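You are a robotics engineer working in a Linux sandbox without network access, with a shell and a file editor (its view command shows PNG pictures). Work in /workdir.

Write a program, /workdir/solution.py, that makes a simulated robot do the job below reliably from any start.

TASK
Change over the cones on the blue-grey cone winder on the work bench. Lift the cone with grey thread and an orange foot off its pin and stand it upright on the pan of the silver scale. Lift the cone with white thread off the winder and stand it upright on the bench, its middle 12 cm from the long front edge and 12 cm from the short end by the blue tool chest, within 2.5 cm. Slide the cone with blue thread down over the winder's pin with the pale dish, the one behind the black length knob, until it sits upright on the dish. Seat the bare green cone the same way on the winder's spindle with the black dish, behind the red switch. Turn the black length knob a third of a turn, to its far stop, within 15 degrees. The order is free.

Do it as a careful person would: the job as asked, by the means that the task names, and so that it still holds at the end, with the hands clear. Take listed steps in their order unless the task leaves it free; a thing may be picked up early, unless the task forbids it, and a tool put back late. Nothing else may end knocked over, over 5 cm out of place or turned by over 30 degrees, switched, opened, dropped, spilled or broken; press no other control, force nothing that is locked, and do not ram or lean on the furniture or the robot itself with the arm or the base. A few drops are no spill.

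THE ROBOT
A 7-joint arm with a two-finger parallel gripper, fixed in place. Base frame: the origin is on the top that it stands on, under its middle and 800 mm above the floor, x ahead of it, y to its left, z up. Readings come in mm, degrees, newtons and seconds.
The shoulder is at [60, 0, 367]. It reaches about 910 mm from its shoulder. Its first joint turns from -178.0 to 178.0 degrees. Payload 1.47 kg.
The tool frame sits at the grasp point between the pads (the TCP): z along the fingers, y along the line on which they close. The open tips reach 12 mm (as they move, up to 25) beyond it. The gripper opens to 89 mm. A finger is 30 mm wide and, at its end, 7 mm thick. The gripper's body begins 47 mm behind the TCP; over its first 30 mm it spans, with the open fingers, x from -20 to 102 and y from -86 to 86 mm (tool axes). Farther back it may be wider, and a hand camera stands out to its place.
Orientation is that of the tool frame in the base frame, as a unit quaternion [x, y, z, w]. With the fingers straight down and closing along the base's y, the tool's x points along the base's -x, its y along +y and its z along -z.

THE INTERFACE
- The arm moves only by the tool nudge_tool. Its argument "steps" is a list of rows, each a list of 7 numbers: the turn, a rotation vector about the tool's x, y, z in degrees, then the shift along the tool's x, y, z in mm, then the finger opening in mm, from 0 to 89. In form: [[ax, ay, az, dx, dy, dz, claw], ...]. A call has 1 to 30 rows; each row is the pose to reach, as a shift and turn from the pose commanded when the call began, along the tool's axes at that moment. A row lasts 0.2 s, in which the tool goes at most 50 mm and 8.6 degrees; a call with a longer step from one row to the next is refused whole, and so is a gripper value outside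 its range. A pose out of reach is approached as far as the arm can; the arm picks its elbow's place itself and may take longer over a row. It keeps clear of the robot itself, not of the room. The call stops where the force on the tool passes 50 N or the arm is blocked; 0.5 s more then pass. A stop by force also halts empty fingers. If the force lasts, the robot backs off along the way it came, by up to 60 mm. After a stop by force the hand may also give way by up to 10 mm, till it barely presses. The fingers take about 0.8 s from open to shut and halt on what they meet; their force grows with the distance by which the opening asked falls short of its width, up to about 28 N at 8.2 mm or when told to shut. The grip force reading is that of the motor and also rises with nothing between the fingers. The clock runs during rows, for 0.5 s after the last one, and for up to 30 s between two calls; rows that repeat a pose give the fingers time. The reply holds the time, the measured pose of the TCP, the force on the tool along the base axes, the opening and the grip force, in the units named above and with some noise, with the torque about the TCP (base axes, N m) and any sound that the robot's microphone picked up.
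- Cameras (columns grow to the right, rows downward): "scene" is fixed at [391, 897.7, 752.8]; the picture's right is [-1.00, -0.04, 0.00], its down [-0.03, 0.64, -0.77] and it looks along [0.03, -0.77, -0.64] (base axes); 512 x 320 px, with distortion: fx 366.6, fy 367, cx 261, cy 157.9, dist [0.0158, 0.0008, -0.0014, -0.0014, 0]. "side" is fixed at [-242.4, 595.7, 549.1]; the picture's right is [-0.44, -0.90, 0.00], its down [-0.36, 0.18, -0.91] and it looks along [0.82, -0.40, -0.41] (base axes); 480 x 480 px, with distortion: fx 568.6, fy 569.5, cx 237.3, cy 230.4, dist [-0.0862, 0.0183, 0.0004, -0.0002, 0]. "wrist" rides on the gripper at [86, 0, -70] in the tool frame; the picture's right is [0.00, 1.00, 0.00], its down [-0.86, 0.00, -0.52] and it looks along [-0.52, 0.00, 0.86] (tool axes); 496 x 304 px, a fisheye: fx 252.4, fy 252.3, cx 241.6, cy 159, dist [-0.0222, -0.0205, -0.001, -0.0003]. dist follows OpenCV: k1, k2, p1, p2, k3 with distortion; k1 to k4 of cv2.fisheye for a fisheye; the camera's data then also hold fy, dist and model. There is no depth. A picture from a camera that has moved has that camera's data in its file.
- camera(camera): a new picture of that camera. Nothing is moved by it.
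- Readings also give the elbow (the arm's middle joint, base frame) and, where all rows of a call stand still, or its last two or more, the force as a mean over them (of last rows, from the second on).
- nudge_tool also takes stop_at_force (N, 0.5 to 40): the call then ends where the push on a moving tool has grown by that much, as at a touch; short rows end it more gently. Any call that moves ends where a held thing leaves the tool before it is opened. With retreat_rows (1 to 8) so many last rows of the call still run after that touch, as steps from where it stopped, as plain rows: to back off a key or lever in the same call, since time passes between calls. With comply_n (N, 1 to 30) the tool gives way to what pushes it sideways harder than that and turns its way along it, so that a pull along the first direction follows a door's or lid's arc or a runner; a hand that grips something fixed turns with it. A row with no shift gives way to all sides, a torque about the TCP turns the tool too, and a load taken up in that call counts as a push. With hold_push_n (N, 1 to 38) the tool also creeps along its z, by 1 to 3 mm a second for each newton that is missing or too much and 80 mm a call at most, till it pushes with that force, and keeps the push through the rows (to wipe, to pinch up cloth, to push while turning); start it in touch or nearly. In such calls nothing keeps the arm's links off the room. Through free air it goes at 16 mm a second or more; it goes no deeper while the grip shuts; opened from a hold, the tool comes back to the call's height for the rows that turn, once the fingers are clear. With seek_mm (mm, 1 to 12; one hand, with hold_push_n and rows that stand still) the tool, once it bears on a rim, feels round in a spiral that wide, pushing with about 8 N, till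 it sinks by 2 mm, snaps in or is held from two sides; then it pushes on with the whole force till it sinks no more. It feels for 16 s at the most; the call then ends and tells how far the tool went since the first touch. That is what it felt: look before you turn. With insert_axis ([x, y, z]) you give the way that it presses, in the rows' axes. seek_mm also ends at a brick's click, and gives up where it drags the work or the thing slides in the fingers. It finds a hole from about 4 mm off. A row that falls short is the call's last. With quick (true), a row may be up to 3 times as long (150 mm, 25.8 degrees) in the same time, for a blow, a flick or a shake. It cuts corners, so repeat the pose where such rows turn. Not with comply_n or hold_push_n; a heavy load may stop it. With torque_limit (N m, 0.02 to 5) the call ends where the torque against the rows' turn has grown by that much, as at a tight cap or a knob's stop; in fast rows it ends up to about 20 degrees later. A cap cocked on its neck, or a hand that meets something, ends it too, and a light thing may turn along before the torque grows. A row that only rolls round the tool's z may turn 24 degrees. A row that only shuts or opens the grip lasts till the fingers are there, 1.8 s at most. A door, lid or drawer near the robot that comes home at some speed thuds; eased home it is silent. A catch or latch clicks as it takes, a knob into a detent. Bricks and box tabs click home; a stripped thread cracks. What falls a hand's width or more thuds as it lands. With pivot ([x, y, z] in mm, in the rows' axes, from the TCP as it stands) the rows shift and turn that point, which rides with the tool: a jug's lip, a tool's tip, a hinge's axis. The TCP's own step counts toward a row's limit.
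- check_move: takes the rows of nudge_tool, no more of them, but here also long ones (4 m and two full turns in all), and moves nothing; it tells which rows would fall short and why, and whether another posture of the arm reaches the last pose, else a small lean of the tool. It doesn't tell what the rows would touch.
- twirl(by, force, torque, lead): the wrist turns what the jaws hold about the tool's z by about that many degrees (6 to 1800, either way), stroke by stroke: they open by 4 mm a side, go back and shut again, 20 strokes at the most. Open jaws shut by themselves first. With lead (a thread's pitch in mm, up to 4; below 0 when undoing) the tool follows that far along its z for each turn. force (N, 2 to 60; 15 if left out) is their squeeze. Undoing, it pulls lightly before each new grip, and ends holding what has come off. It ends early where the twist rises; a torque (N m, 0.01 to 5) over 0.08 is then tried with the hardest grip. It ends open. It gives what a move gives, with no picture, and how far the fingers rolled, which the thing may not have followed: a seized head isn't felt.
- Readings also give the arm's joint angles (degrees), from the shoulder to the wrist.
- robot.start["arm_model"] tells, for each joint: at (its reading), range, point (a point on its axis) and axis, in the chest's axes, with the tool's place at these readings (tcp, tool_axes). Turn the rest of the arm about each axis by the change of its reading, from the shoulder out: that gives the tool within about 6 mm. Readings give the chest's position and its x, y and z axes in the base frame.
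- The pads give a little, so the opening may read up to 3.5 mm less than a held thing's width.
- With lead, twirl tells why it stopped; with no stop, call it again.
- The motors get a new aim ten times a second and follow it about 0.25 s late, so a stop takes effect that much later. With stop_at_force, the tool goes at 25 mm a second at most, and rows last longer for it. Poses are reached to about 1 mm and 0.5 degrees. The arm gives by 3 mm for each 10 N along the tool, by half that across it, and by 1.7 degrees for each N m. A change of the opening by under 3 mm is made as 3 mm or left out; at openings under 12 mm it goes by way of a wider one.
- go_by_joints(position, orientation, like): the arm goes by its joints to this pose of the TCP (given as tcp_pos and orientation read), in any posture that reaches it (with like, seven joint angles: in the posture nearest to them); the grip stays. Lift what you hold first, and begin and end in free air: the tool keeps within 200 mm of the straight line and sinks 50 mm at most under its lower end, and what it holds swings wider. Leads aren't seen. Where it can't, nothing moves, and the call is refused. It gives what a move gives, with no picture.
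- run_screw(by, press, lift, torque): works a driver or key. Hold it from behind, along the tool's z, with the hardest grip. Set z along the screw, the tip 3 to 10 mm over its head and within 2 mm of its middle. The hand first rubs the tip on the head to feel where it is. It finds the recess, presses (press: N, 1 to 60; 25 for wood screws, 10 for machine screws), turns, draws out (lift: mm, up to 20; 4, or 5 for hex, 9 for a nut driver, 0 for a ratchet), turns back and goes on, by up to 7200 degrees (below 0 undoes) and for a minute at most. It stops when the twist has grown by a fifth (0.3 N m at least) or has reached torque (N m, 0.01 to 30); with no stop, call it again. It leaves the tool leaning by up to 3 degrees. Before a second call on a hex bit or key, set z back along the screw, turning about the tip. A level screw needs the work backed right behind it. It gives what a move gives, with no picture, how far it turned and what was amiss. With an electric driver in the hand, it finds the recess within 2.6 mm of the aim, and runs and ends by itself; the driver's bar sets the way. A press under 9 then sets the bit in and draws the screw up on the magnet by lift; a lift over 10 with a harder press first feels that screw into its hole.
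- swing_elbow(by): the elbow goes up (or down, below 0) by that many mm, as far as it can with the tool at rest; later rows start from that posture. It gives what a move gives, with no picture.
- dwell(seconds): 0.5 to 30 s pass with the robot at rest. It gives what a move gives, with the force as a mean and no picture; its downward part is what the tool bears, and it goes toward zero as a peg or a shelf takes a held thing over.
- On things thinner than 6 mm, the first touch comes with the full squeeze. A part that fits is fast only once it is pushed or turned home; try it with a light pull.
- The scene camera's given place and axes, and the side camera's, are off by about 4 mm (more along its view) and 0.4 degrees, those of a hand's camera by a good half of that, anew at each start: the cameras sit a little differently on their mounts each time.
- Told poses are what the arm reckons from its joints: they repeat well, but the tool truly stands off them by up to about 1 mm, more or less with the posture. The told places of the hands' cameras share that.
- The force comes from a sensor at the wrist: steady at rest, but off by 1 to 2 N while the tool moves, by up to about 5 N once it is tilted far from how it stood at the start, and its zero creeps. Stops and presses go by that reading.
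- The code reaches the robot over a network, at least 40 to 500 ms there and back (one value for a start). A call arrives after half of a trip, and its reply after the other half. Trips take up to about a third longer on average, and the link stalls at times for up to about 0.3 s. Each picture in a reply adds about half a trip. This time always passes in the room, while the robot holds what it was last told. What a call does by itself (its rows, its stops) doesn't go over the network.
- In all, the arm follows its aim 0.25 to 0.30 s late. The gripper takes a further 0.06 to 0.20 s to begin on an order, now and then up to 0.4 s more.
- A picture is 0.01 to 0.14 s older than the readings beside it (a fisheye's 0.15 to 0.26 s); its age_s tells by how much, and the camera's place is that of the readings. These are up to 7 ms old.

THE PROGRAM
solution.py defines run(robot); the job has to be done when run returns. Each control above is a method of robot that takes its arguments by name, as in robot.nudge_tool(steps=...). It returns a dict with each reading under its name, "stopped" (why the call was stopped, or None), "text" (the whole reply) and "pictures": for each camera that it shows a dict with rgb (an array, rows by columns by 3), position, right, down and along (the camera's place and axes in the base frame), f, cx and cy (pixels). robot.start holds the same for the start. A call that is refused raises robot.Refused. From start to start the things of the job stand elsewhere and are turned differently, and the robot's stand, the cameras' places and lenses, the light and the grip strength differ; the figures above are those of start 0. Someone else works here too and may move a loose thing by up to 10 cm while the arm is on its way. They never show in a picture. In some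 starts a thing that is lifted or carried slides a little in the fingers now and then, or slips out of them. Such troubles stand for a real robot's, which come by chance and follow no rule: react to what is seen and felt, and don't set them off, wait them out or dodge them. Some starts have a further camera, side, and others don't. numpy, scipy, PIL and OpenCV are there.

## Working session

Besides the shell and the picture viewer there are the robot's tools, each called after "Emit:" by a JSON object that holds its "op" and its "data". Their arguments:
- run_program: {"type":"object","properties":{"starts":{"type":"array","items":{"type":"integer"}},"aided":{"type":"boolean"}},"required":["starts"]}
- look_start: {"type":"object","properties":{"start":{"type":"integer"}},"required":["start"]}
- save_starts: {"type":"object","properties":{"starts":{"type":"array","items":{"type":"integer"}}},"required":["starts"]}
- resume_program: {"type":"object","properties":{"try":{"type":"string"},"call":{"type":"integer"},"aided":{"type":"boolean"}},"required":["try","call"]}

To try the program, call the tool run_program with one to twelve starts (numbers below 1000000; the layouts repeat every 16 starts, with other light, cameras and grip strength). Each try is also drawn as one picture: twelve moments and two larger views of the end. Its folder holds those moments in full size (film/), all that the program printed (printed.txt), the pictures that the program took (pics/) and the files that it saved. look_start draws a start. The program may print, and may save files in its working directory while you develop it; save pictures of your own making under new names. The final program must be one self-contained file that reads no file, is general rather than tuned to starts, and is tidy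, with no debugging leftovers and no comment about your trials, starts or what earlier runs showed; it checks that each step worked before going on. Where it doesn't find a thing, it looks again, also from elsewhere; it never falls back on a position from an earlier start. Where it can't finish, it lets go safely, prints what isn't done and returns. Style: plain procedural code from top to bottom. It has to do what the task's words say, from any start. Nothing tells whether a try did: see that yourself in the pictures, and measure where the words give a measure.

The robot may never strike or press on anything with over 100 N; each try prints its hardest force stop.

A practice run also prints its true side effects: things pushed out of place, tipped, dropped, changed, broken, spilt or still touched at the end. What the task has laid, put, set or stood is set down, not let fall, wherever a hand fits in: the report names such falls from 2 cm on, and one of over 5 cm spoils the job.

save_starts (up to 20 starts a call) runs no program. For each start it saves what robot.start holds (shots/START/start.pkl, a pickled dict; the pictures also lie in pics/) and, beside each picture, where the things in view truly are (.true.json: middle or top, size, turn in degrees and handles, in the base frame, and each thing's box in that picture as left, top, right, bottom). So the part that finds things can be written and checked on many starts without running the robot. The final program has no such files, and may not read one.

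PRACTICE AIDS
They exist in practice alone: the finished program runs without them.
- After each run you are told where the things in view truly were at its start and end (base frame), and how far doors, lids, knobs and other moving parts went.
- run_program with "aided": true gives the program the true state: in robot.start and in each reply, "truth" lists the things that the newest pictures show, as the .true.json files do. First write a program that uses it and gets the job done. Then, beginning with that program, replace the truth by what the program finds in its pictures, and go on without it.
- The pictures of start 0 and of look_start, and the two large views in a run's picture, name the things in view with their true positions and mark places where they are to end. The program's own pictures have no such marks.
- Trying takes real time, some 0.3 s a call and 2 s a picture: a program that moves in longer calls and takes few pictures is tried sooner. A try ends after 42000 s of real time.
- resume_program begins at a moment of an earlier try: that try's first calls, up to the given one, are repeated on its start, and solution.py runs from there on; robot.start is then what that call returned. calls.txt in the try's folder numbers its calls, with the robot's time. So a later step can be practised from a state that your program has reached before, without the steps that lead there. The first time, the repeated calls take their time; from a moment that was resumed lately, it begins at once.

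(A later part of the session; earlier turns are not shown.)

```bash
cd /workdir && cat src/a_head.py && cat src/d_task.py
```

```text
"""Change over the cones on the cone winder and set its length knob.

Units are mm and degrees, in the robot's base frame. The winder's frame has its
origin on the bench under the spindle, x to the right as seen from the winder's
front, y to its back and z up. A cone's pose is the middle of the underside of
its foot and the unit vector from there to its top.
"""
from itertools import product

import cv2
import numpy as np
from scipy.interpolate import interp1d
from scipy.ndimage import gaussian_filter1d, map_coordinates
from scipy.optimize import least_squares, minimize
from scipy.sparse.csgraph import dijkstra
from scipy.spatial.distance import cdist
from scipy.spatial.transform import Rotation, Slerp

UP = np.array([0.0, 0.0, 1.0])

# The winder, in its own frame.
DECK_Z = 75.0
DECK_X, DECK_Y = (-240.0, 70.0), (-180.0, 62.0)
SPINDLE = (0.0, 0.0, 85.0)
PIN = (-170.0, 0.0, 79.0)
PIN_TOP, SPINDLE_TOP = 186.0, 191.0
GUIDE_POST, GUIDE_Z = (-85.0, 51.0), 360.0
TENSION_DISC = (-85.0, 44.0, 203.0)
KNOB, SWITCH = (-185.0, -120.0), (25.0, -120.0)
LABEL_HALF = 37.5
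KNOB_TRAVEL = 120.0

# The scale, about its middle.
SCALE_HALF = (83.5, 108.5)
PAN = (0.0, 18.0, 18.0)
TARE_BUTTON = (54.0, -86.0)

# The cones: thread radius and the colours of foot and body.
CONE_HEIGHT, FOOT_RADIUS = 173.5, 47.0
RADIUS = {"grey": 26.0, "white": 21.5, "blue": 30.0, "green": 16.0}
COLOURS = {"grey": ("orange", "plain"), "green": ("green", "green"),
           "blue": ("green", "blue"), "white": ("green", "plain")}

# From the grasp point back to the arm's wrist.
WRIST_LENGTH = 247.0

# The job.
ORDER = ("grey", "white", "green", "blue", "knob")
EDGE_DISTANCE = 120.0
TOLERANCE = {"grey": 22.0, "green": 18.0, "white": 15.0, "blue": 18.0, "knob": 9.0}
MOST_TRIES = 10

# The part of the bench over which the tool travels, in the winder's frame.
WORK_X, WORK_Y = (-250.0, 220.0), (-460.0, 10.0)

# Places of the tool from which its camera overlooks the bench: x, y, z and yaw in the winder's frame.
VIEWS = [(-30, -400, 380, 150), (170, -300, 380, 120), (-60, -190, 340, 95),
         (130, -380, 400, 90), (-120, -330, 400, 130), (200, -170, 400, 100), (-150, -200, 380, 120)]

# The way off the pin, under its thread guide: how far the foot is drawn toward the hand,
# its height over the dish, and the lean of the cone's top toward the hand.
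PIN_WAY = [(0, 80, 0), (9, 116, 10), (24, 126, 10), (90, 128, 10)]
PIN_YAWS = (115, 120, 110, 105)

# Grips on a fallen cone, with the hand's camera on the side of its top or of its foot: the pitch that
# the hand would have with the cone upright, the height on the cone, and a penalty.
LYING_GRIPS = [(190, 95, 0), (190, 120, 2), (175, 85, 1), (175, 105, 2), (160, 85, 6), (160, 110, 7),
               (-10, 124, 3), (5, 118, 4), (20, 100, 7)]

state = {}


class Trouble(Exception):
    """A step did not work out."""


# ---------------------------------------------------------------- geometry

def unit(v):
    return np.asarray(v, float) / np.linalg.norm(v)


def rotation(vector):
    return cv2.Rodrigues(np.asarray(vector, float))[0]


def rotation_vector(matrix):
    return Rotation.from_matrix(matrix).as_rotvec()


def spin(degrees):
    return rotation(np.radians(degrees) * UP)


def heading(vector):
    return np.degrees(np.arctan2(vector[1], vector[0]))


def angle_between(a, b):
    return np.degrees(np.arccos(np.clip(unit(a) @ unit(b), -1, 1)))


def turn_onto(a, b):
    """The smallest rotation that takes the unit vector a to b."""
    normal = np.cross(a, b)
    return rotation(normal / (np.linalg.norm(normal) + 1e-12) * np.radians(angle_between(a, b)))


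def across(axis):
    """Two unit vectors square to the axis and to each other."""
    first = unit(np.cross(axis, [0.6, 0.5, 0.62]))
    return first, np.cross(axis, first)


def level(vector):
    return unit([vector[0], vector[1], 0.0])


def flat_distance(a, b):
    return float(np.hypot(a[0] - b[0], a[1] - b[1]))


def placed(pose, points):
    """Points of a thing that stands on the bench at pose (x, y, yaw), in the base frame."""
    return np.asarray(points, float) @ spin(pose[2]).T + [pose[0], pose[1], 0.0]


def local(pose, points):
    return (np.asarray(points, float) - [pose[0], pose[1], 0.0]) @ spin(pose[2])


def on_winder(*point):
    return placed(state["winder"], point)


def climb(score, start, steps):
    """The nearest peak of a score, searched with first steps of these sizes: its place and its height."""
    steps = np.asarray(steps, float)
    fit = minimize(lambda x: -score(start + x * steps), np.zeros(len(steps)), method="Nelder-Mead",
                   options={"initial_simplex": np.vstack([np.zeros(len(steps)), np.eye(len(steps))]),
                            "xatol": 0.06, "fatol": np.inf, "maxfev": 50 * len(steps)})
    return start + fit.x * steps, -fit.fun



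# ---------------------------------------------------------------- looking round

def view_pose(x, y, z, yaw):
    return on_winder(x, y, z), tool_axes(state["winder"][2] + yaw, 90)


def look_from(pose):
    travel(*pose)
    return look()


def find_winder():
    """Find and measure the winder. Returns the pictures taken over the bench."""
    pics = [prepare(raw, camera) for camera, raw in state["robot"].start["pictures"].items()]
    for azimuth in (30, -20, 80, -70, 130, -120, None):
        state["winder"], state["mount"] = spot_winder(pics), np.zeros(6)
        if state["winder"] is not None and usual_posture(*view_pose(*VIEWS[0])) is not None:
            swing_over(*view_pose(*VIEWS[0]))
            pics = [look_from(view_pose(*view)) for view in VIEWS[:3]]
            state["winder"] = spot_winder(pics[1:])
            if state["winder"] is not None and measure_winder(pics):
                return pics
        if azimuth is not None:
            swing_over(spin(azimuth) @ [400, 0, 0], tool_axes(azimuth - 40, 90))
            pics = [look("scene"), look()]
    state["winder"] = None
    raise Trouble("the winder was not found")


def first_found(find, pics):
    return next((found for found in map(find, pics) if found is not None), None)


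def update_cones(pics, kinds):
    for kind in kinds:
        pose = find_cone(pics, kind, on_winder(0, -200, 0), 600)
        if pose is None:
            state["unsure"].add(kind)
        else:
            state["cones"][kind] = pose
            state["unsure"].discard(kind)


def survey():
    """Find the winder, the scale, the bench's corner and the cones, from more places if need be."""
    pics = find_winder()
    edges = [None, None]
    for view in VIEWS[3:] + [None]:
        if state["scale"] is None:
            state["scale"] = first_found(find_scale, pics[1:] + pics[:1])
        for i, (outward, span) in enumerate((((0, -1, 0), (-320, 50)), ((-1, 0, 0), (200, 520)))):
            edges[i] = edges[i] or first_found(lambda pic: find_bench_edge(pic, outward, span), pics)
        update_cones(pics[-3:], [kind for kind in COLOURS if kind in state["unsure"]])
        if view is None or (state["scale"] is not None and all(edges) and not state["unsure"]):
            break
        pics.append(look_from(view_pose(*view)))
    state["edges"] = [edge for edge in edges if edge]


def search(kind):
    """Look for a cone, first where it was last and then all over the bench."""
    poses = [view_pose(*view) for view in VIEWS]
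    if kind in state["cones"]:
        place = state["cones"][kind][0]
        out = level(from_shoulder(place))
        poses[:0] = [(aloft(place - 190 * out + side * np.cross(UP, out)) - 70 * UP, tool_axes(heading(out) - 25, 90))
                     for side in (-70, 110)]
    pics = []
    for pose in poses:
        pics.append(look_from(pose))
        if len(pics) > 1:
            update_cones(pics[-2:], [kind])
            if kind in state["unsure"]:
                update_cones([look("scene")], [kind])
            if kind not in state["unsure"]:
                return
    raise Trouble(f"the {kind} cone was not found")


def distance_moved(kind, pose):
    foot, axis = state["cones"][kind]
    return np.linalg.norm(pose[0] - foot + 85 * (pose[1] - axis))


def cone_shift(kind, pics):
    """Find a cone anew near its last place. Returns how far its middle is from there."""
    pose = find_cone(pics, kind, state["cones"][kind][0], 170)
    if pose is None:
        state["unsure"].add(kind)
        raise Trouble(f"the {kind} cone is not where it was")
    shift = distance_moved(kind, pose)
    state["cones"][kind] = pose
    return shift


def look_at_cone(kind):
    """Look till the cone is seen at rest. Returns the picture and whether it had been moved."""
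    moved = False
    for count in range(8):
        pic = look()
        shift = cone_shift(kind, [pic])
        moved = moved or shift > 15
        if count and shift < 5:
            break
    return pic, moved


def glance_round():
    """See from the fixed camera whether any of the loose cones has been moved."""
    pic = look("scene")
    for kind, (foot, axis) in list(state["cones"].items()):
        if kind not in state["unsure"] and not threaded_on(foot, axis):
            pose = find_cone([pic], kind, foot, 170)
            if pose is not None and distance_moved(kind, pose) > 30:
                state["cones"][kind] = pose
                state["unsure"].add(kind)


def measure_held():
    """See how the cone sits in the fingers now. One that has slid far is no longer held firmly."""
    held, p, R = state["held"], state["p"], state["R"]
    pic = without_cones(look(), state["cones"])
    old_foot, old_axis = held_pose(p, R)
    for slide in (0, 20, 40):
        foot, axis, match = fit_cone([pic], held["kind"], old_foot - slide * old_axis, old_axis, R.T, [R[:, 1]])
        if match > 0.7:
            grip = old_foot + (p - old_foot) @ old_axis * old_axis
            x, _, z = (axis + unit(grip - foot)) @ R
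            pitch = np.degrees(np.arctan2(-z, -x))
            held["foot"] = (foot - p) @ R * [1, 0, 1]
            held["firm"] = (p - foot) @ axis < held["height"] + 38 and 16 < pitch < held["pitch"] + 20
            if abs(pitch - held["pitch"]) > 3:
                held["pitch"] = max(pitch, 22)
            break
    else:
        held["foot"], held["firm"] = -CONE_HEIGHT * old_axis @ R, False
    if not held["firm"]:
        raise Trouble(f"the {held['kind']} cone has slid in the fingers")


# ---------------------------------------------------------------- where things belong

def goal(kind):
    """Where the cone's foot is to stand; None if that place has not been found."""
    if kind == "grey":
        return None if state["scale"] is None else placed(state["scale"], PAN)
    if kind == "white":
        if len(state["edges"]) < 2:
            return None
        normals, distances = [np.array(part) for part in zip(*state["edges"])]
        return np.r_[np.linalg.solve(normals[:, :2], distances - EDGE_DISTANCE), 0.0]
    return on_winder(*(SPINDLE if kind == "green" else PIN))


def is_done(step):
    if step == "knob":
        return abs(state["knob"] - KNOB_TRAVEL) < TOLERANCE[step]
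    if step in state["unsure"] or step not in state["cones"] or goal(step) is None:
        return False
    foot, axis = state["cones"][step]
    return (flat_distance(foot, goal(step)) < TOLERANCE[step] and abs(foot[2] - goal(step)[2]) < 8
            and angle_between(axis, UP) < 6)


def in_the_way(step):
    """The cones that take up the place where this step's cone is to go."""
    if step == "knob":
        return []
    room = cone_balls(step, goal(step), UP)
    return [kind for kind, pose in state["cones"].items()
            if kind != step and ball_gap(room, cone_balls(kind, *pose)) < 12]


def threaded_on(foot, axis):
    """The seat, PIN or SPINDLE, whose shaft runs into this cone's foot; or None."""
    for seat, top in ((PIN, PIN_TOP), (SPINDLE, SPINDLE_TOP)):
        if flat_distance(foot, on_winder(*seat)) < 30 and foot[2] < top - 3 and not is_lying(axis):
            return seat
    return None


def free_spots():
    """Places on the open bench to stand the held cone for a while, the best first."""
    kind, balls = state["held"]["kind"], obstacles()
    rated = []
    for spot in placed(state["winder"], [(x, y, 0) for x in range(-240, 101, 20) for y in range(-460, -239, 20)]):
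        gap = ball_gap(cone_balls(kind, spot, UP), balls)
        if gap > 20 and all(normal @ spot < distance - 75 for normal, distance in state["edges"]):
            stretch = max(0, abs(flat_distance(spot, state["shoulder"]) - 560) - 50)
            rated.append((0.05 * flat_distance(spot, state["p"]) + 0.5 * stretch - min(gap, 70), spot))
    return [spot for _, spot in sorted(rated, key=lambda item: item[0])]


# ---------------------------------------------------------------- taking and setting down

def is_side_grip(pitch):
    return abs(pitch - 90) > 30


def way_back(R):
    """The shift that draws the open hand off a cone."""
    return 15 * UP - 85 * level(R[:, 2]) if R[2, 2] > -0.7 else -80 * R[:, 2]


def yaw_choices(place):
    """Headings for the hand at a place, each with a penalty for being awkward."""
    if flat_distance(place, on_winder(*PIN)) < 30:
        return [(state["winder"][2] + yaw, 0.3 * rank) for rank, yaw in enumerate(PIN_YAWS)]
    azimuth = heading(from_shoulder(place))
    return [(azimuth - turn, 0.08 * abs(turn - 38)) for turn in range(13, 120, 5)]


def best_pose(choices, balls):
    """Of choices (p, R, opening, penalty, ...) for the hand round a cone, the roomiest that the arm reaches."""
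    rated = []
    for choice in choices:
        p, R, opening, penalty = choice[:4]
        gap = min(hand_gap(p + t * way_back(R), R, opening, balls) for t in (0, 0.15, 0.35, 0.6, 1))
        cramped = max(0, 340 - flat_distance(p - WRIST_LENGTH * R[:, 2], state["shoulder"]))
        if gap > -3:
            rated.append((min(gap, 25) - penalty - 0.2 * cramped, choice))
    for _, choice in sorted(rated, key=lambda item: -item[0]):
        p, R = choice[:2]
        joints = usual_posture(p, R)
        if joints is not None and arm_gap(joints, balls) > 3 and usual_posture(p + way_back(R), R) is not None:
            return choice
    return None


def choose_grasp(kind):
    """How to take the cone as it now rests: (p, R, opening, penalty, pitch)."""
    foot, axis = state["cones"][kind]
    if is_lying(axis):
        grips = [(heading(axis) + 180 * (pitch > 90) + roll, pitch, height, 14, 0.15 * abs(roll) + penalty)
                 for pitch, height, penalty in LYING_GRIPS for roll in (0, -15, 15, -30, 30)]
    else:
        top = [(90, 128, 22 if kind in ("white", "blue") else -12)]
        side = [(35 if RADIUS[kind] < 24 else 28, height, 0.05 * abs(height - 90)) for height in (90, 80, 100)]
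        ways = {PIN: side, SPINDLE: top, None: top + side}[threaded_on(foot, axis)]
        grips = [(yaw, pitch, height, 0, penalty + awkward)
                 for yaw, awkward in yaw_choices(foot) for pitch, height, penalty in ways]
    choices = []
    for yaw, pitch, height, short, penalty in grips:
        R = turn_onto(UP, axis) @ tool_axes(yaw, pitch)
        choices += [(foot + height * axis - short * R[:, 2], R, 2 * RADIUS[kind] + spare, penalty + tight, pitch)
                    for spare, tight in ((26, 0), (15, 3.5))]
    choice = best_pose(choices, obstacles(kind))
    if choice is None:
        raise Trouble(f"there is no room to take the {kind} cone")
    return choice


def viewing_pose(kind, grasp):
    """A pose well off a cone, on the way to this grasp, from which the hand's camera shows all of it."""
    foot, axis = state["cones"][kind]
    if is_side_grip(grasp[4]) and not is_lying(axis):
        yaw = tool_yaw(grasp[1])
        return foot + spin(yaw) @ [-100, 0, 230], tool_axes(yaw, 65)
    middle = foot + 80 * axis
    turns = [(overhead(middle, yaw), awkward) for yaw, awkward in yaw_choices(middle)]
    choice = best_pose([(middle - R @ [-back, 0, 190], R, state["claw"], awkward + 0.05 * back)
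                        for R, awkward in turns for back in (60, 120)], obstacles())
    if choice is None:
        raise Trouble(f"there is no room to look at the {kind} cone")
    return choice[:2]


def approach(kind):
    """Bring the open hand up to a cone, following it if it has been moved. Returns the grasp."""
    for _ in range(4):
        grasp = choose_grasp(kind)
        state["claw"] = grasp[2]
        travel(*viewing_pose(kind, grasp))
        far, moved = look_at_cone(kind)
        if not moved and not is_lying(state["cones"][kind][1]):
            p, R, state["claw"], _, _ = choose_grasp(kind)
            travel(p + way_back(R), R)
            near, moved = look_at_cone(kind)
            if not moved:
                cone_shift(kind, [far, near])
        if not moved:
            return choose_grasp(kind)
    raise Trouble(f"the {kind} cone does not keep still")


def take(kind):
    """Close the fingers on a cone where it rests."""
    p, R, state["claw"], _, pitch = approach(kind)
    travel(p + way_back(R), R)
    foot, axis = state["cones"][kind]
    state["unsure"].add(kind)
    move([(p, R)], step=10, stop_at_force=8)
    if np.linalg.norm(state["p"] - p) > 7:
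        raise Trouble(f"the hand met something on its way to the {kind} cone")
    glance_round()
    if not is_lying(axis):
        pic = without_cones(look(), set(state["cones"]) - state["unsure"])
        seen, _, match = fit_cone([pic], kind, foot, axis, np.eye(3)[:2])
        if match < 0.4 or flat_distance(seen, foot) > 12:
            raise Trouble(f"the {kind} cone is not between the fingers")
    set_fingers(0)
    if abs(state["width"] - 2 * RADIUS[kind]) > 9:
        raise Trouble(f"the fingers missed the {kind} cone")
    state["held"] = {"kind": kind, "pitch": pitch, "foot": (foot - state["p"]) @ state["R"] * [1, 0, 1],
                     "height": (p - foot) @ axis, "firm": not is_lying(axis)}
    state["unsure"].discard(kind)
    del state["cones"][kind]


def holding_pose(foot, yaw, lean=0):
    """The tool's pose that puts the held cone's foot at a place, its top leaning back toward the hand."""
    R = tool_axes(yaw, np.clip(state["held"]["pitch"] - lean, 3, 177))
    return foot - R @ state["held"]["foot"], R


def pin_pose(yaw, back, height, lean):
    return holding_pose(on_winder(*PIN) + spin(yaw) @ [-back, 0, height], yaw, lean)


def lift_clear():
    """Lift the held cone off its shaft, or up and away from what stands round it."""
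    p, R = state["p"], state["R"]
    seat = threaded_on(*held_pose(p, R))
    if seat == PIN:
        yaw = tool_yaw(R)
        for way in (PIN_WAY[:1], PIN_WAY[1:3]):
            go([pin_pose(yaw, *point) for point in way], step=6, stop_at_force=10)
            measure_held()
        go([pin_pose(yaw, *PIN_WAY[3])], step=15)
    elif seat == SPINDLE:
        go([(p + 15 * UP, R)], step=8, stop_at_force=10)
        go([(p + 140 * UP, R)], step=18)
    else:
        balls = obstacles()
        shifts = [np.zeros(3)] + [spin(yaw) @ [60, 0, 0] for yaw in range(0, 360, 15)]
        paths = [[(p + z * UP + share * shift, R) for z, share in ((8, 0), (18, 0.15), (28, 0.5), (38, 1))]
                 for shift in shifts]
        costs = [sum(route_cost(*pose, balls) for pose in path) + 0.1 * np.linalg.norm(shift)
                 for path, shift in zip(paths, shifts)]
        go(paths[np.argmin(costs)], step=8, stop_at_force=10)
    if state["held"]["firm"]:
        measure_held()


def choose_yaw(spot):
    """The heading for the hand to set the held cone down on a spot; None if there is no room."""
    held = state["held"]
    flip = 180 * (held["pitch"] > 120)
    choice = best_pose([(*holding_pose(spot, yaw + flip), 2 * RADIUS[held["kind"]] + 20, awkward, yaw + flip)
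                        for yaw, awkward in yaw_choices(spot)], obstacles())
    return choice and choice[4]


def lower_onto(spot, yaw):
    """Lower the held cone from over a spot till it is felt and seen to stand there."""
    for force in (4, 7, 10):
        p, R = holding_pose(spot, yaw)
        free = state["p"][2] < p[2] + 28 or move([(p + 25 * UP, R)], step=5, stop_at_force=force + 2)
        if free:
            below = np.r_[p[:2], min(p[2], state["p"][2]) - 12]
            free = move([(below, R)], step=2, stop_at_force=force)
        measure_held()
        if not free and held_pose(state["p"], state["R"])[0][2] < spot[2] + 10:
            return
    raise Trouble(f"the {state['held']['kind']} cone would not go down onto its place")


def release():
    """Open the fingers, draw back and see how the cone stands."""
    kind = state["held"]["kind"]
    state["cones"][kind] = held_pose(state["p"], state["R"])
    state["held"] = None
    state["unsure"].add(kind)
    set_fingers(2 * RADIUS[kind] + 20)
    go([(state["p"] + way_back(state["R"]), state["R"])], step=15)
    cone_shift(kind, [look()])
    state["unsure"].discard(kind)


def put(spot):
    """Stand the held cone on a spot, over the shaft if there is one."""
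    yaw = choose_yaw(spot)
    if yaw is None:
        raise Trouble(f"there is no room for the hand at the {state['held']['kind']} cone's place")
    seat = threaded_on(spot, UP)
    if seat == PIN:
        travel(*pin_pose(yaw, *PIN_WAY[3]))
        measure_held()
        go([pin_pose(yaw, *point) for point in (PIN_WAY[3], PIN_WAY[2])], step=12)
        measure_held()
        go([pin_pose(yaw, *point) for point in (PIN_WAY[1], PIN_WAY[0])], step=6, stop_at_force=10)
    else:
        over = spot + (SPINDLE_TOP - SPINDLE[2] if seat else 0) * UP
        travel(*holding_pose(over + 35 * UP, yaw))
        measure_held()
        go([holding_pose(over + 22 * UP, yaw)], step=6, stop_at_force=6)
    lower_onto(spot, yaw)
    release()


def set_down():
    """Lower the held cone where it is till it is felt to touch, and let go of it."""
    p, R = state["p"], state["R"]
    lowest = min(support_height(held_pose(p, R)[0]) + state["held"]["height"] - 20, p[2] - 10)
    move([(np.r_[p[:2], lowest], R)], step=4, stop_at_force=5)
    release()


def upending_pose(spot, yaw):
    """The pose over a spot from which a cone that is held lying can be swung upright."""
    spot = spot - 50 * level(from_shoulder(spot))
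    balls, R = obstacles(), tool_axes(yaw, 90)
    z = next((z for z in range(150, 300, 30) if pose_gap(spot + z * UP, R, balls) > 25), 300)
    return spot + z * UP, R


def park():
    """Stand the held cone on a free part of the bench."""
    for spot in free_spots()[::3]:
        yaw = choose_yaw(spot)
        if yaw is not None:
            if is_lying(held_pose(state["p"], state["R"])[1]):
                travel(*upending_pose(spot, yaw))
            travel(*holding_pose(spot + 35 * UP, yaw))
            return set_down()
    raise Trouble("there is no free place on the bench")


def move_cone(kind):
    """Take a cone to its place; or, if it can't go there as it is held, stand it on the open bench."""
    take(kind)
    lift_clear()
    from_side = is_side_grip(state["held"]["pitch"])
    if state["held"]["firm"] and {"blue": from_side, "green": not from_side}.get(kind, True) and not in_the_way(kind):
        put(goal(kind))
    else:
        park()


# ---------------------------------------------------------------- the length knob

def knob_pose(angle, height):
    """The tool at a height over its grip on the knob's wing, when the knob is turned by this angle."""
    knob = on_winder(*KNOB, 96)
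    R = overhead(knob, state["winder"][2] + 90 - angle)
    return knob - (20 + height) * R[:, 2], R


def look_at_knob(angle):
    for height in (70, 100, 50):
        go([knob_pose(angle, height)])
        reading = read_knob(look())
        if reading is not None:
            state["knob"] = reading
            return reading
    raise Trouble("the length knob could not be read")


def turn_knob():
    """Take the knob's wing loosely and turn it clockwise till its stop is felt."""
    state["claw"] = 30.0
    p, R = knob_pose(0, 70)
    clear = p + spin(state["winder"][2]) @ [40, -40, 130]
    travel(clear, R)
    angle = look_at_knob(0)
    if not is_done("knob"):
        if not -15 < angle < KNOB_TRAVEL:
            raise Trouble("the length knob points outside its scale")
        go([knob_pose(angle, 70)])
        go([knob_pose(angle, 0)], step=10, stop_at_force=8)
        set_fingers(0)
        if not 5 < state["width"] < 16:
            raise Trouble("the fingers missed the length knob")
        set_fingers(state["width"] + 3.5)
        move([knob_pose(a, 0) for a in np.linspace(angle, KNOB_TRAVEL + 25, 4)[1:]], turn=5.3, torque_limit=0.3)
        set_fingers(30)
        go([(p, state["R"])], step=15)
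        look_at_knob(KNOB_TRAVEL)
        go([knob_pose(KNOB_TRAVEL / 2, 100)])
    go([(clear, R)])


# ---------------------------------------------------------------- the job

def let_go():
    """Set down what is held, on the bench unless it is caught on a shaft, and draw the hand back."""
    if state["held"] and not threaded_on(*held_pose(state["p"], state["R"])):
        try:
            park()
        except Trouble as trouble:
            print(f"Trouble in setting the cone aside: {trouble}.")
    if state["held"]:
        set_down()
    elif state["winder"] is not None and pose_gap(state["p"], state["R"], obstacles()) < 16:
        if state["claw"] == 0 and state["width"] > 5:
            set_fingers(min(state["width"] + 18, 89))
        move([(state["p"] + way_back(state["R"]), state["R"])], step=10, stop_at_force=15)


def do_step(step):
    raise_elbow()
    if step == "knob":
        turn_knob()
    elif step in state["unsure"]:
        search(step)
    else:
        move_cone(step)


def next_step(tries):
    """The first open step whose place is free; else one whose cone is in another's way; else None.

    A lost cone is looked for at once. A fallen one, and one that keeps giving trouble, wait till the bench is clearer.
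    """
    steps = [step for step in ORDER
             if not is_done(step) and tries[step] < MOST_TRIES and (step == "knob" or goal(step) is not None)]
    fallen = [kind for kind, (_, axis) in state["cones"].items() if is_lying(axis)]
    steps.sort(key=lambda step: (tries[step] // 4, step not in state["unsure"], step == "knob", step in fallen))
    blocking = [kind for step in steps for kind in in_the_way(step)]
    ready = [step for step in steps if step in state["unsure"] or not in_the_way(step)]
    return next(iter(ready + [step for step in steps if step in blocking]), None)


def attempt(action, *arguments):
    """Do one step; if it goes wrong, say why and get the hand free again."""
    try:
        action(*arguments)
        return
    except Trouble as trouble:
        print(f"Trouble: {trouble}.")
    for _ in range(2):
        try:
            let_go()
            return
        except Trouble as trouble:
            print(f"Trouble in letting go: {trouble}.")


def inspect():
    """Look over the bench again to see that every cone still stands where it was put."""
    pics = [look_from(view_pose(*view)) for view in reversed(VIEWS[:3])]
    scale = find_scale(pics[1])
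    if scale is not None:
        state["scale"] = scale
    update_cones(pics, COLOURS)


def run(robot):
    start = robot.start
    chest = np.array(start["chest position"], float)
    state.update(robot=robot, arm=start["arm_model"], chest=chest, shoulder=chest + start["arm_model"]["point"][1],
                 claw=89.0, held=None, mount=np.zeros(6), winder=None, scale=None, edges=[], knob=0.0,
                 cones={}, unsure=set(COLOURS))
    note(start)
    attempt(survey)
    if state["winder"] is None:
        print("Not done: the whole job.")
        return
    tries = dict.fromkeys(ORDER, 0)
    while next_step(tries):
        while step := next_step(tries):
            tries[step] += 1
            attempt(do_step, step)
        attempt(inspect)
    left = ["length knob" if step == "knob" else f"{step} cone" for step in ORDER if not is_done(step)]
    print(f"Not done: {', '.join(left)}." if left else "The cones are changed over and the length knob is at its stop.")
```

```bash
cd /workdir && cat src/c_arm.py
```

```text
# ---------------------------------------------------------------- the arm and the room round it

def tool_axes(yaw, pitch):
    """The tool's axes, as columns, when it points along this heading and this far below level."""
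    along = spin(yaw) @ [np.cos(np.radians(pitch)), 0, -np.sin(np.radians(pitch))]
    side = spin(yaw)[:, 1]
    return np.column_stack([np.cross(side, along), side, along])


def tool_yaw(R):
    return heading(np.cross(R[:, 1], UP))


def from_shoulder(point):
    return np.asarray(point) - state["shoulder"]


def overhead(place, yaw):
    """The tool's axes when it points down at a place with this heading, leaning outward if it is a long reach."""
    stretch = max(0, flat_distance(place, state["shoulder"]) - 710)
    return rotation(np.cross(level(from_shoulder(place)), UP) * stretch / WRIST_LENGTH) @ tool_axes(yaw, 90)


def wrist_angles(p, R):
    """The heading from the shoulder to the wrist at a pose, and how far the hand is rolled from the middle of its range."""
    azimuth = heading(from_shoulder(p - WRIST_LENGTH * R[:, 2]))
    return azimuth, (azimuth - tool_yaw(R)) % 360 - 180


def arm_pose(joints):
    """The tool's place and axes at these joint angles, then each joint's place and axis."""
    model = state["arm"]
    turn, shift, points, axes = np.eye(3), state["chest"], [], []
    for angle, zero, point, axis in zip(joints, model["at"], np.array(model["point"]), np.array(model["axis"])):
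        points.append(turn @ point + shift)
        axes.append(turn @ axis)
        step = rotation(axis * np.radians(angle - zero))
        turn, shift = turn @ step, shift + turn @ (point - step @ point)
    return turn @ model["tcp"] + shift, turn @ np.array(model["tool_axes"]).T, np.array(points), np.array(axes)


def solve_arm(p, R, joints, rounds, settling=0):
    """Joint angles near the given ones that bring the tool to a pose, and by how much they miss it.

    In the first, settling rounds the elbow is drawn upward and the joints away from their limits.
    """
    low, high = np.array(state["arm"]["range"]).T
    joints = np.array(joints, float)
    for count in range(rounds):
        place, axes, points, hinges = arm_pose(joints)
        miss = np.r_[p - place, 300 * rotation_vector(R @ axes.T)]
        jacobian = np.vstack([np.cross(hinges, place - points).T, 300 * hinges.T])
        inverse = jacobian.T @ np.linalg.inv(jacobian @ jacobian.T + (4 + 0.05 * miss @ miss) * np.eye(6))
        pull = 0.5 * (np.maximum(low + 20 - joints, 0) - np.maximum(joints - high + 20, 0))
        pull[2] -= 0.3 * joints[2]
        step = np.degrees(inverse @ miss) + (count < settling) * (pull - inverse @ jacobian @ pull)
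        joints = np.clip(joints + step * min(1, 23 / (np.abs(step).max() + 1e-9)), low + 2, high - 2)
    return joints, np.linalg.norm(miss)


def usual_posture(p, R):
    """Joint angles for a pose with the elbow up; None if they would be cramped or at full stretch."""
    azimuth, roll = wrist_angles(p, R)
    joints, miss = solve_arm(p, R, [azimuth, 0, 0, 90, 0, 70, np.clip(roll, -165, 165)], 40, 24)
    return joints if miss < 1 and joints[3] > 35 and joints[5] > 15 and abs(joints[6]) < 167 else None


def rod(a, b, radius, step=6):
    """A row of balls (x, y, z, radius) from a to b."""
    count = int(np.linalg.norm(b - a) / step) + 2
    return np.c_[np.linspace(a, b, count), np.full(count, radius)]


def cone_balls(kind, foot, axis):
    angles = np.arange(14)[:, None] * np.pi / 7
    first, second = across(axis)
    rim = foot + 9 * axis + 37 * (np.cos(angles) * first + np.sin(angles) * second)
    r = RADIUS[kind]
    return np.vstack([np.c_[rim, np.full(14, 10.0)], rod(foot + 32 * axis, foot + (162 - r) * axis, r, 12),
                      [[*(foot + 158 * axis), 14]]])


def slab(pose, xs, ys, top):
    """A layer of balls under a level top."""
    x, y = np.meshgrid(*[np.linspace(a + 10, b - 10, int((b - a) / 20)) for a, b in (xs, ys)])
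    return np.c_[placed(pose, np.c_[x.ravel(), y.ravel(), np.full(x.size, top - 11)]), np.full(x.size, 12.0)]


def obstacles(but=None):
    """The winder, the scale and the cones as balls."""
    guide = on_winder(*GUIDE_POST, GUIDE_Z)
    balls = [slab(state["winder"], DECK_X, DECK_Y, top) for top in (DECK_Z, DECK_Z / 2)]
    balls += [rod(on_winder(*GUIDE_POST, DECK_Z), guide, 3), rod(guide, on_winder(*PIN[:2], GUIDE_Z), 3),
              rod(on_winder(*PIN), on_winder(*PIN[:2], PIN_TOP - 3), 3),
              rod(on_winder(*SPINDLE), on_winder(*SPINDLE[:2], SPINDLE_TOP - 10), 10),
              [[*on_winder(*TENSION_DISC), 12], [*on_winder(*KNOB, 86), 22], [*on_winder(*SWITCH, 86), 22]]]
    if state["scale"] is not None:
        balls.append(slab(state["scale"], *[(-half, half) for half in SCALE_HALF], PAN[2]))
    return np.vstack(balls + [cone_balls(kind, *pose) for kind, pose in state["cones"].items() if kind != but])


def ball_gap(these, those):
    return (cdist(these[:, :3], those[:, :3]) - these[:, 3:] - those[:, 3]).min()


def hand_boxes(opening):
    """The gripper, its camera and its fingers as boxes in the tool's frame: centres and half sizes."""
    inner = opening / 2
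    tip = np.sqrt(55**2 - (inner - 9)**2) - 30
    boxes = [(-21, 21, -52, 52, -75, -47), (-28, 28, -54, 54, -115, -75), (-38, 38, -56, 56, -185, -115),
             (-44, 44, -44, 44, -290, -185), (-58, -30, -18, 18, -123, -84), (70, 105, -14, 14, -101, -66),
             (30, 75, -6, 6, -133, -90)]
    for half, thick, root, end in ((15, 7, 40, 0), (8, 12, 46, 6), (9, 27, 66, 44), (9, 42, 105, 62)):
        boxes += [(-half, half, inner, inner + thick, tip - root, tip - end),
                  (-half, half, -inner - thick, -inner, tip - root, tip - end)]
    boxes = np.array(boxes, float)
    return (boxes[:, ::2] + boxes[:, 1::2]) / 2, (boxes[:, 1::2] - boxes[:, ::2]) / 2


def hand_gap(p, R, opening, balls):
    """The least distance from the hand at this pose to the balls and to the bench."""
    centres, halves = hand_boxes(opening)
    bench = (p[2] + centres @ R[2] - halves @ np.abs(R[2])).min()
    points = (balls[:, :3] - p) @ R
    near = (np.abs(points - [25, 0, -130]) < [150, 160, 230]).all(1)
    beyond = np.abs(points[near, None] - centres) - halves
    gaps = np.linalg.norm(np.maximum(beyond, 0), axis=2) + np.minimum(beyond.max(2), 0) - balls[near, 3:]
    return min(bench, gaps.min(initial=50))


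def arm_gap(joints, balls):
    points = arm_pose(joints)[2]
    links = np.vstack([rod(points[3], points[5], 50, 30), rod(points[5], points[6], 52, 30)])
    return min(ball_gap(links, balls), (links[:, 2] - links[:, 3]).min())


def held_pose(p, R):
    """The foot and axis of the held cone when the tool is at this pose."""
    pitch = np.radians(state["held"]["pitch"])
    return p + R @ state["held"]["foot"], -R @ [np.cos(pitch), 0, np.sin(pitch)]


def poses_along(path, step, turn):
    """Evenly spaced poses from the present one along a path, at most so many mm and degrees apart."""
    places = np.array([state["p"]] + [p for p, _ in path])
    turns = Rotation.from_matrix([state["R"]] + [R for _, R in path])
    lengths = np.maximum(np.linalg.norm(np.diff(places, axis=0), axis=1) / step,
                         np.degrees((turns[:-1].inv() * turns[1:]).magnitude()) / turn)
    marks = np.r_[0, np.cumsum(lengths + 1e-6)]
    stops = np.linspace(0, marks[-1], int(marks[-1]) + 2)[1:]
    return list(zip(interp1d(marks, places, axis=0)(stops), Slerp(marks, turns)(stops).as_matrix()))


def pose_gap(p, R, balls):
    """How near the hand and what it holds come to anything at this pose."""
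    if not state["held"]:
        return hand_gap(p, R, max(state["width"], state["claw"]), balls)
    load = cone_balls(state["held"]["kind"], *held_pose(p, R))
    return min(hand_gap(p, R, state["width"], balls), ball_gap(load, balls), (load[:, 2] - load[:, 3]).min())


def keeps_clear(path, balls, margin):
    """Whether a path keeps this margin from everything, save where it leaves or nears a tighter place."""
    gaps = np.array([pose_gap(p, R, balls) for p, R in [(state["p"], state["R"])] + poses_along(path, 12, 6)])
    ramp = 1.5 * np.arange(len(gaps)) - 3
    return np.all(gaps >= np.minimum(margin, np.minimum(gaps[0] + ramp, gaps[-1] + ramp[::-1])))


def arm_follows(path, balls):
    """Whether the arm can follow a path from its present posture, with its links clear."""
    joints = state["joints"]
    for p, R in poses_along(path, 20, 5):
        joints, miss = solve_arm(p, R, joints, 5)
        if miss > 5 or abs(joints[6]) > 172 or abs(joints[2]) > 80 or joints[5] < -20 or arm_gap(joints, balls) < 0:
            return False
    return True


def route_cost(p, R, balls):
    """What a millimetre of way costs here: more near things, off the bench, at a stretch or with a load held high."""
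    x, y, _ = local(state["winder"], p)
    reach = np.linalg.norm(from_shoulder(p - WRIST_LENGTH * R[:, 2]))
    astray = max(0, WORK_X[0] - x, x - WORK_X[1], WORK_Y[0] - y, y - WORK_Y[1], 290 - reach, reach - 690)
    cost = 1 + (astray / 15)**2 + (max(35 - pose_gap(p, R, balls), 0) / 5)**2
    if state["held"]:
        foot = held_pose(p, R)[0]
        cost += max(foot[2] - support_height(foot), 0) / 70
    return cost


def turning(p, R):
    """The turn about the upright, in degrees, and the tilt that lead to a pose without passing the wrist's end stop."""
    azimuth, roll = wrist_angles(p, R)
    old_azimuth, old_roll = wrist_angles(state["p"], state["R"])
    old_roll += 360 * round((state["joints"][6] - old_roll) / 360)
    yaw = azimuth - old_azimuth - roll + old_roll
    return yaw, rotation_vector(state["R"].T @ spin(-yaw) @ R)


def turned(yaw, tilt, share):
    return spin(share * yaw) @ state["R"] @ rotation(share * tilt)


def cheapest_route(p, yaw, tilt, balls):
    """The cheapest path through a lattice of poses round the straight way, smoothed."""
    p0, angle = state["p"], np.hypot(yaw, np.degrees(np.linalg.norm(tilt)))
    count = 2 + int(max(flat_distance(p0, p) / 50, angle / 23))
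    nodes = list(product(range(count + 1), range(-4, 5), range(-6, 8)))
    strides = np.array([np.r_[p - p0, 1] / count, np.r_[35 * spin(heading(p - p0))[:, 1], 0], np.r_[30 * UP, 0]])
    points = np.r_[p0, 0] + nodes @ strides
    costs = np.array([route_cost(point[:3], turned(yaw, tilt, point[3]), balls) if 0 < point[2] < 540 else 1e4
                      for point in points])
    scaled = points * [1, 1, 1, 1 + 3.5 * angle]
    weights = (cdist(nodes, nodes, "chebyshev") == 1) * cdist(scaled, scaled) * (costs + costs[:, None])
    _, onward = dijkstra(weights, indices=nodes.index((count, 0, 0)), return_predecessors=True)
    chain = [nodes.index((0, 0, 0))]
    while onward[chain[-1]] >= 0:
        chain.append(onward[chain[-1]])
    points = points[chain]
    points[1:-1] = (points[:-2] + 2 * points[1:-1] + points[2:]) / 4
    return [(point[:3], turned(yaw, tilt, point[3])) for point in points[1:]]


def plan_route(p, R):
    """A path to a pose that keeps clear of everything; or None."""
    balls, (yaw, tilt) = obstacles(), turning(p, R)
    path = [(state["p"] + share * (p - state["p"]), turned(yaw, tilt, share)) for share in (0.25, 0.5, 0.75, 1)]
    if (state["held"] and flat_distance(p, state["p"]) > 120) or not keeps_clear(path, balls, 32):
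        path = cheapest_route(p, yaw, tilt, balls)
    return path if keeps_clear(path, balls, 5) and arm_follows(path, balls) else None


# ---------------------------------------------------------------- orders to the robot

def note(reply):
    state["p"] = np.array(reply["tcp_pos"], float)
    state["R"] = Rotation.from_quat(reply["orientation"]).as_matrix()
    state["joints"], state["width"] = reply["joint angles"], reply["gripper_width"]


def command(control, **arguments):
    """Give an order that moves the arm. Returns why it stopped, or None."""
    try:
        reply = control(**arguments)
    except state["robot"].Refused as refusal:
        raise Trouble(f"the robot refused a move ({refusal})")
    note(reply)
    if state["held"] and (state["width"] < 15 or "left the tool" in (reply["stopped"] or "")):
        kind, foot = state["held"]["kind"], held_pose(state["p"], state["R"])[0]
        state["cones"][kind] = np.r_[foot[:2], support_height(foot)], UP
        state["held"] = None
        state["unsure"].add(kind)
        raise Trouble(f"the {kind} cone slipped out of the fingers")
    return reply["stopped"]


def move(path, step=30, turn=6, **guard):
    """Take the tool through these poses. Returns whether it got to the last without being stopped."""
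    poses = poses_along(path, step, turn)
    for first in range(0, len(poses), 30):
        p0, R0 = state["p"], state["R"]
        rows = [[*np.degrees(rotation_vector(R0.T @ R)), *((p - p0) @ R0), state["claw"]]
                for p, R in poses[first:first + 30]]
        if command(state["robot"].nudge_tool, steps=np.round(rows, 3).tolist(), **guard):
            return False
    return True


def go(path, step=30, **guard):
    if not move(path, step, **guard):
        raise Trouble("the arm was stopped on its way")


def set_fingers(opening):
    state["claw"] = float(opening)
    move([(state["p"], state["R"])])


def aloft(p):
    """A place high over everything, within easy reach, near p."""
    radius = np.hypot(p[0], p[1])
    return np.r_[p[:2] * np.clip(radius, 330, 540) / radius, 450.0]


def raise_elbow():
    """Bring the elbow back up if it has wandered to one side."""
    if abs(state["joints"][2]) > 25:
        command(state["robot"].swing_elbow, by=150)


def swing_over(p, R):
    """Rise, then go by the joints till the tool hangs straight down high over a pose."""
    raise_elbow()
    move([(np.r_[state["p"][:2], max(state["p"][2], 320)], state["R"])])
    move([(aloft(state["p"]), tool_axes(tool_yaw(state["R"]), 90))])
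    if state["p"][2] < 310:
        raise Trouble("the arm could not rise")
    roll = np.clip(wrist_angles(p, R)[1], -155, 155)
    p, R = aloft(p), tool_axes(heading(from_shoulder(aloft(p))) - roll - 180, 90)
    if command(state["robot"].go_by_joints, position=p.tolist(), like=usual_posture(p, R).tolist(),
               orientation=Rotation.from_matrix(R).as_quat().tolist()):
        raise Trouble("the arm was stopped on its way")


def travel(p, R):
    """Bring the tool through free air to a pose."""
    if pose_gap(p, R, obstacles()) < -3:
        raise Trouble("there is no room for the hand")
    path = plan_route(p, R)
    if path is None:
        swing_over(p, R)
        path = plan_route(p, R)
    if path is None:
        raise Trouble("there is no clear way for the hand")
    go(path, step=38)


def look(camera="wrist"):
    return prepare(state["robot"].camera(camera=camera)["pictures"][camera], camera)
```

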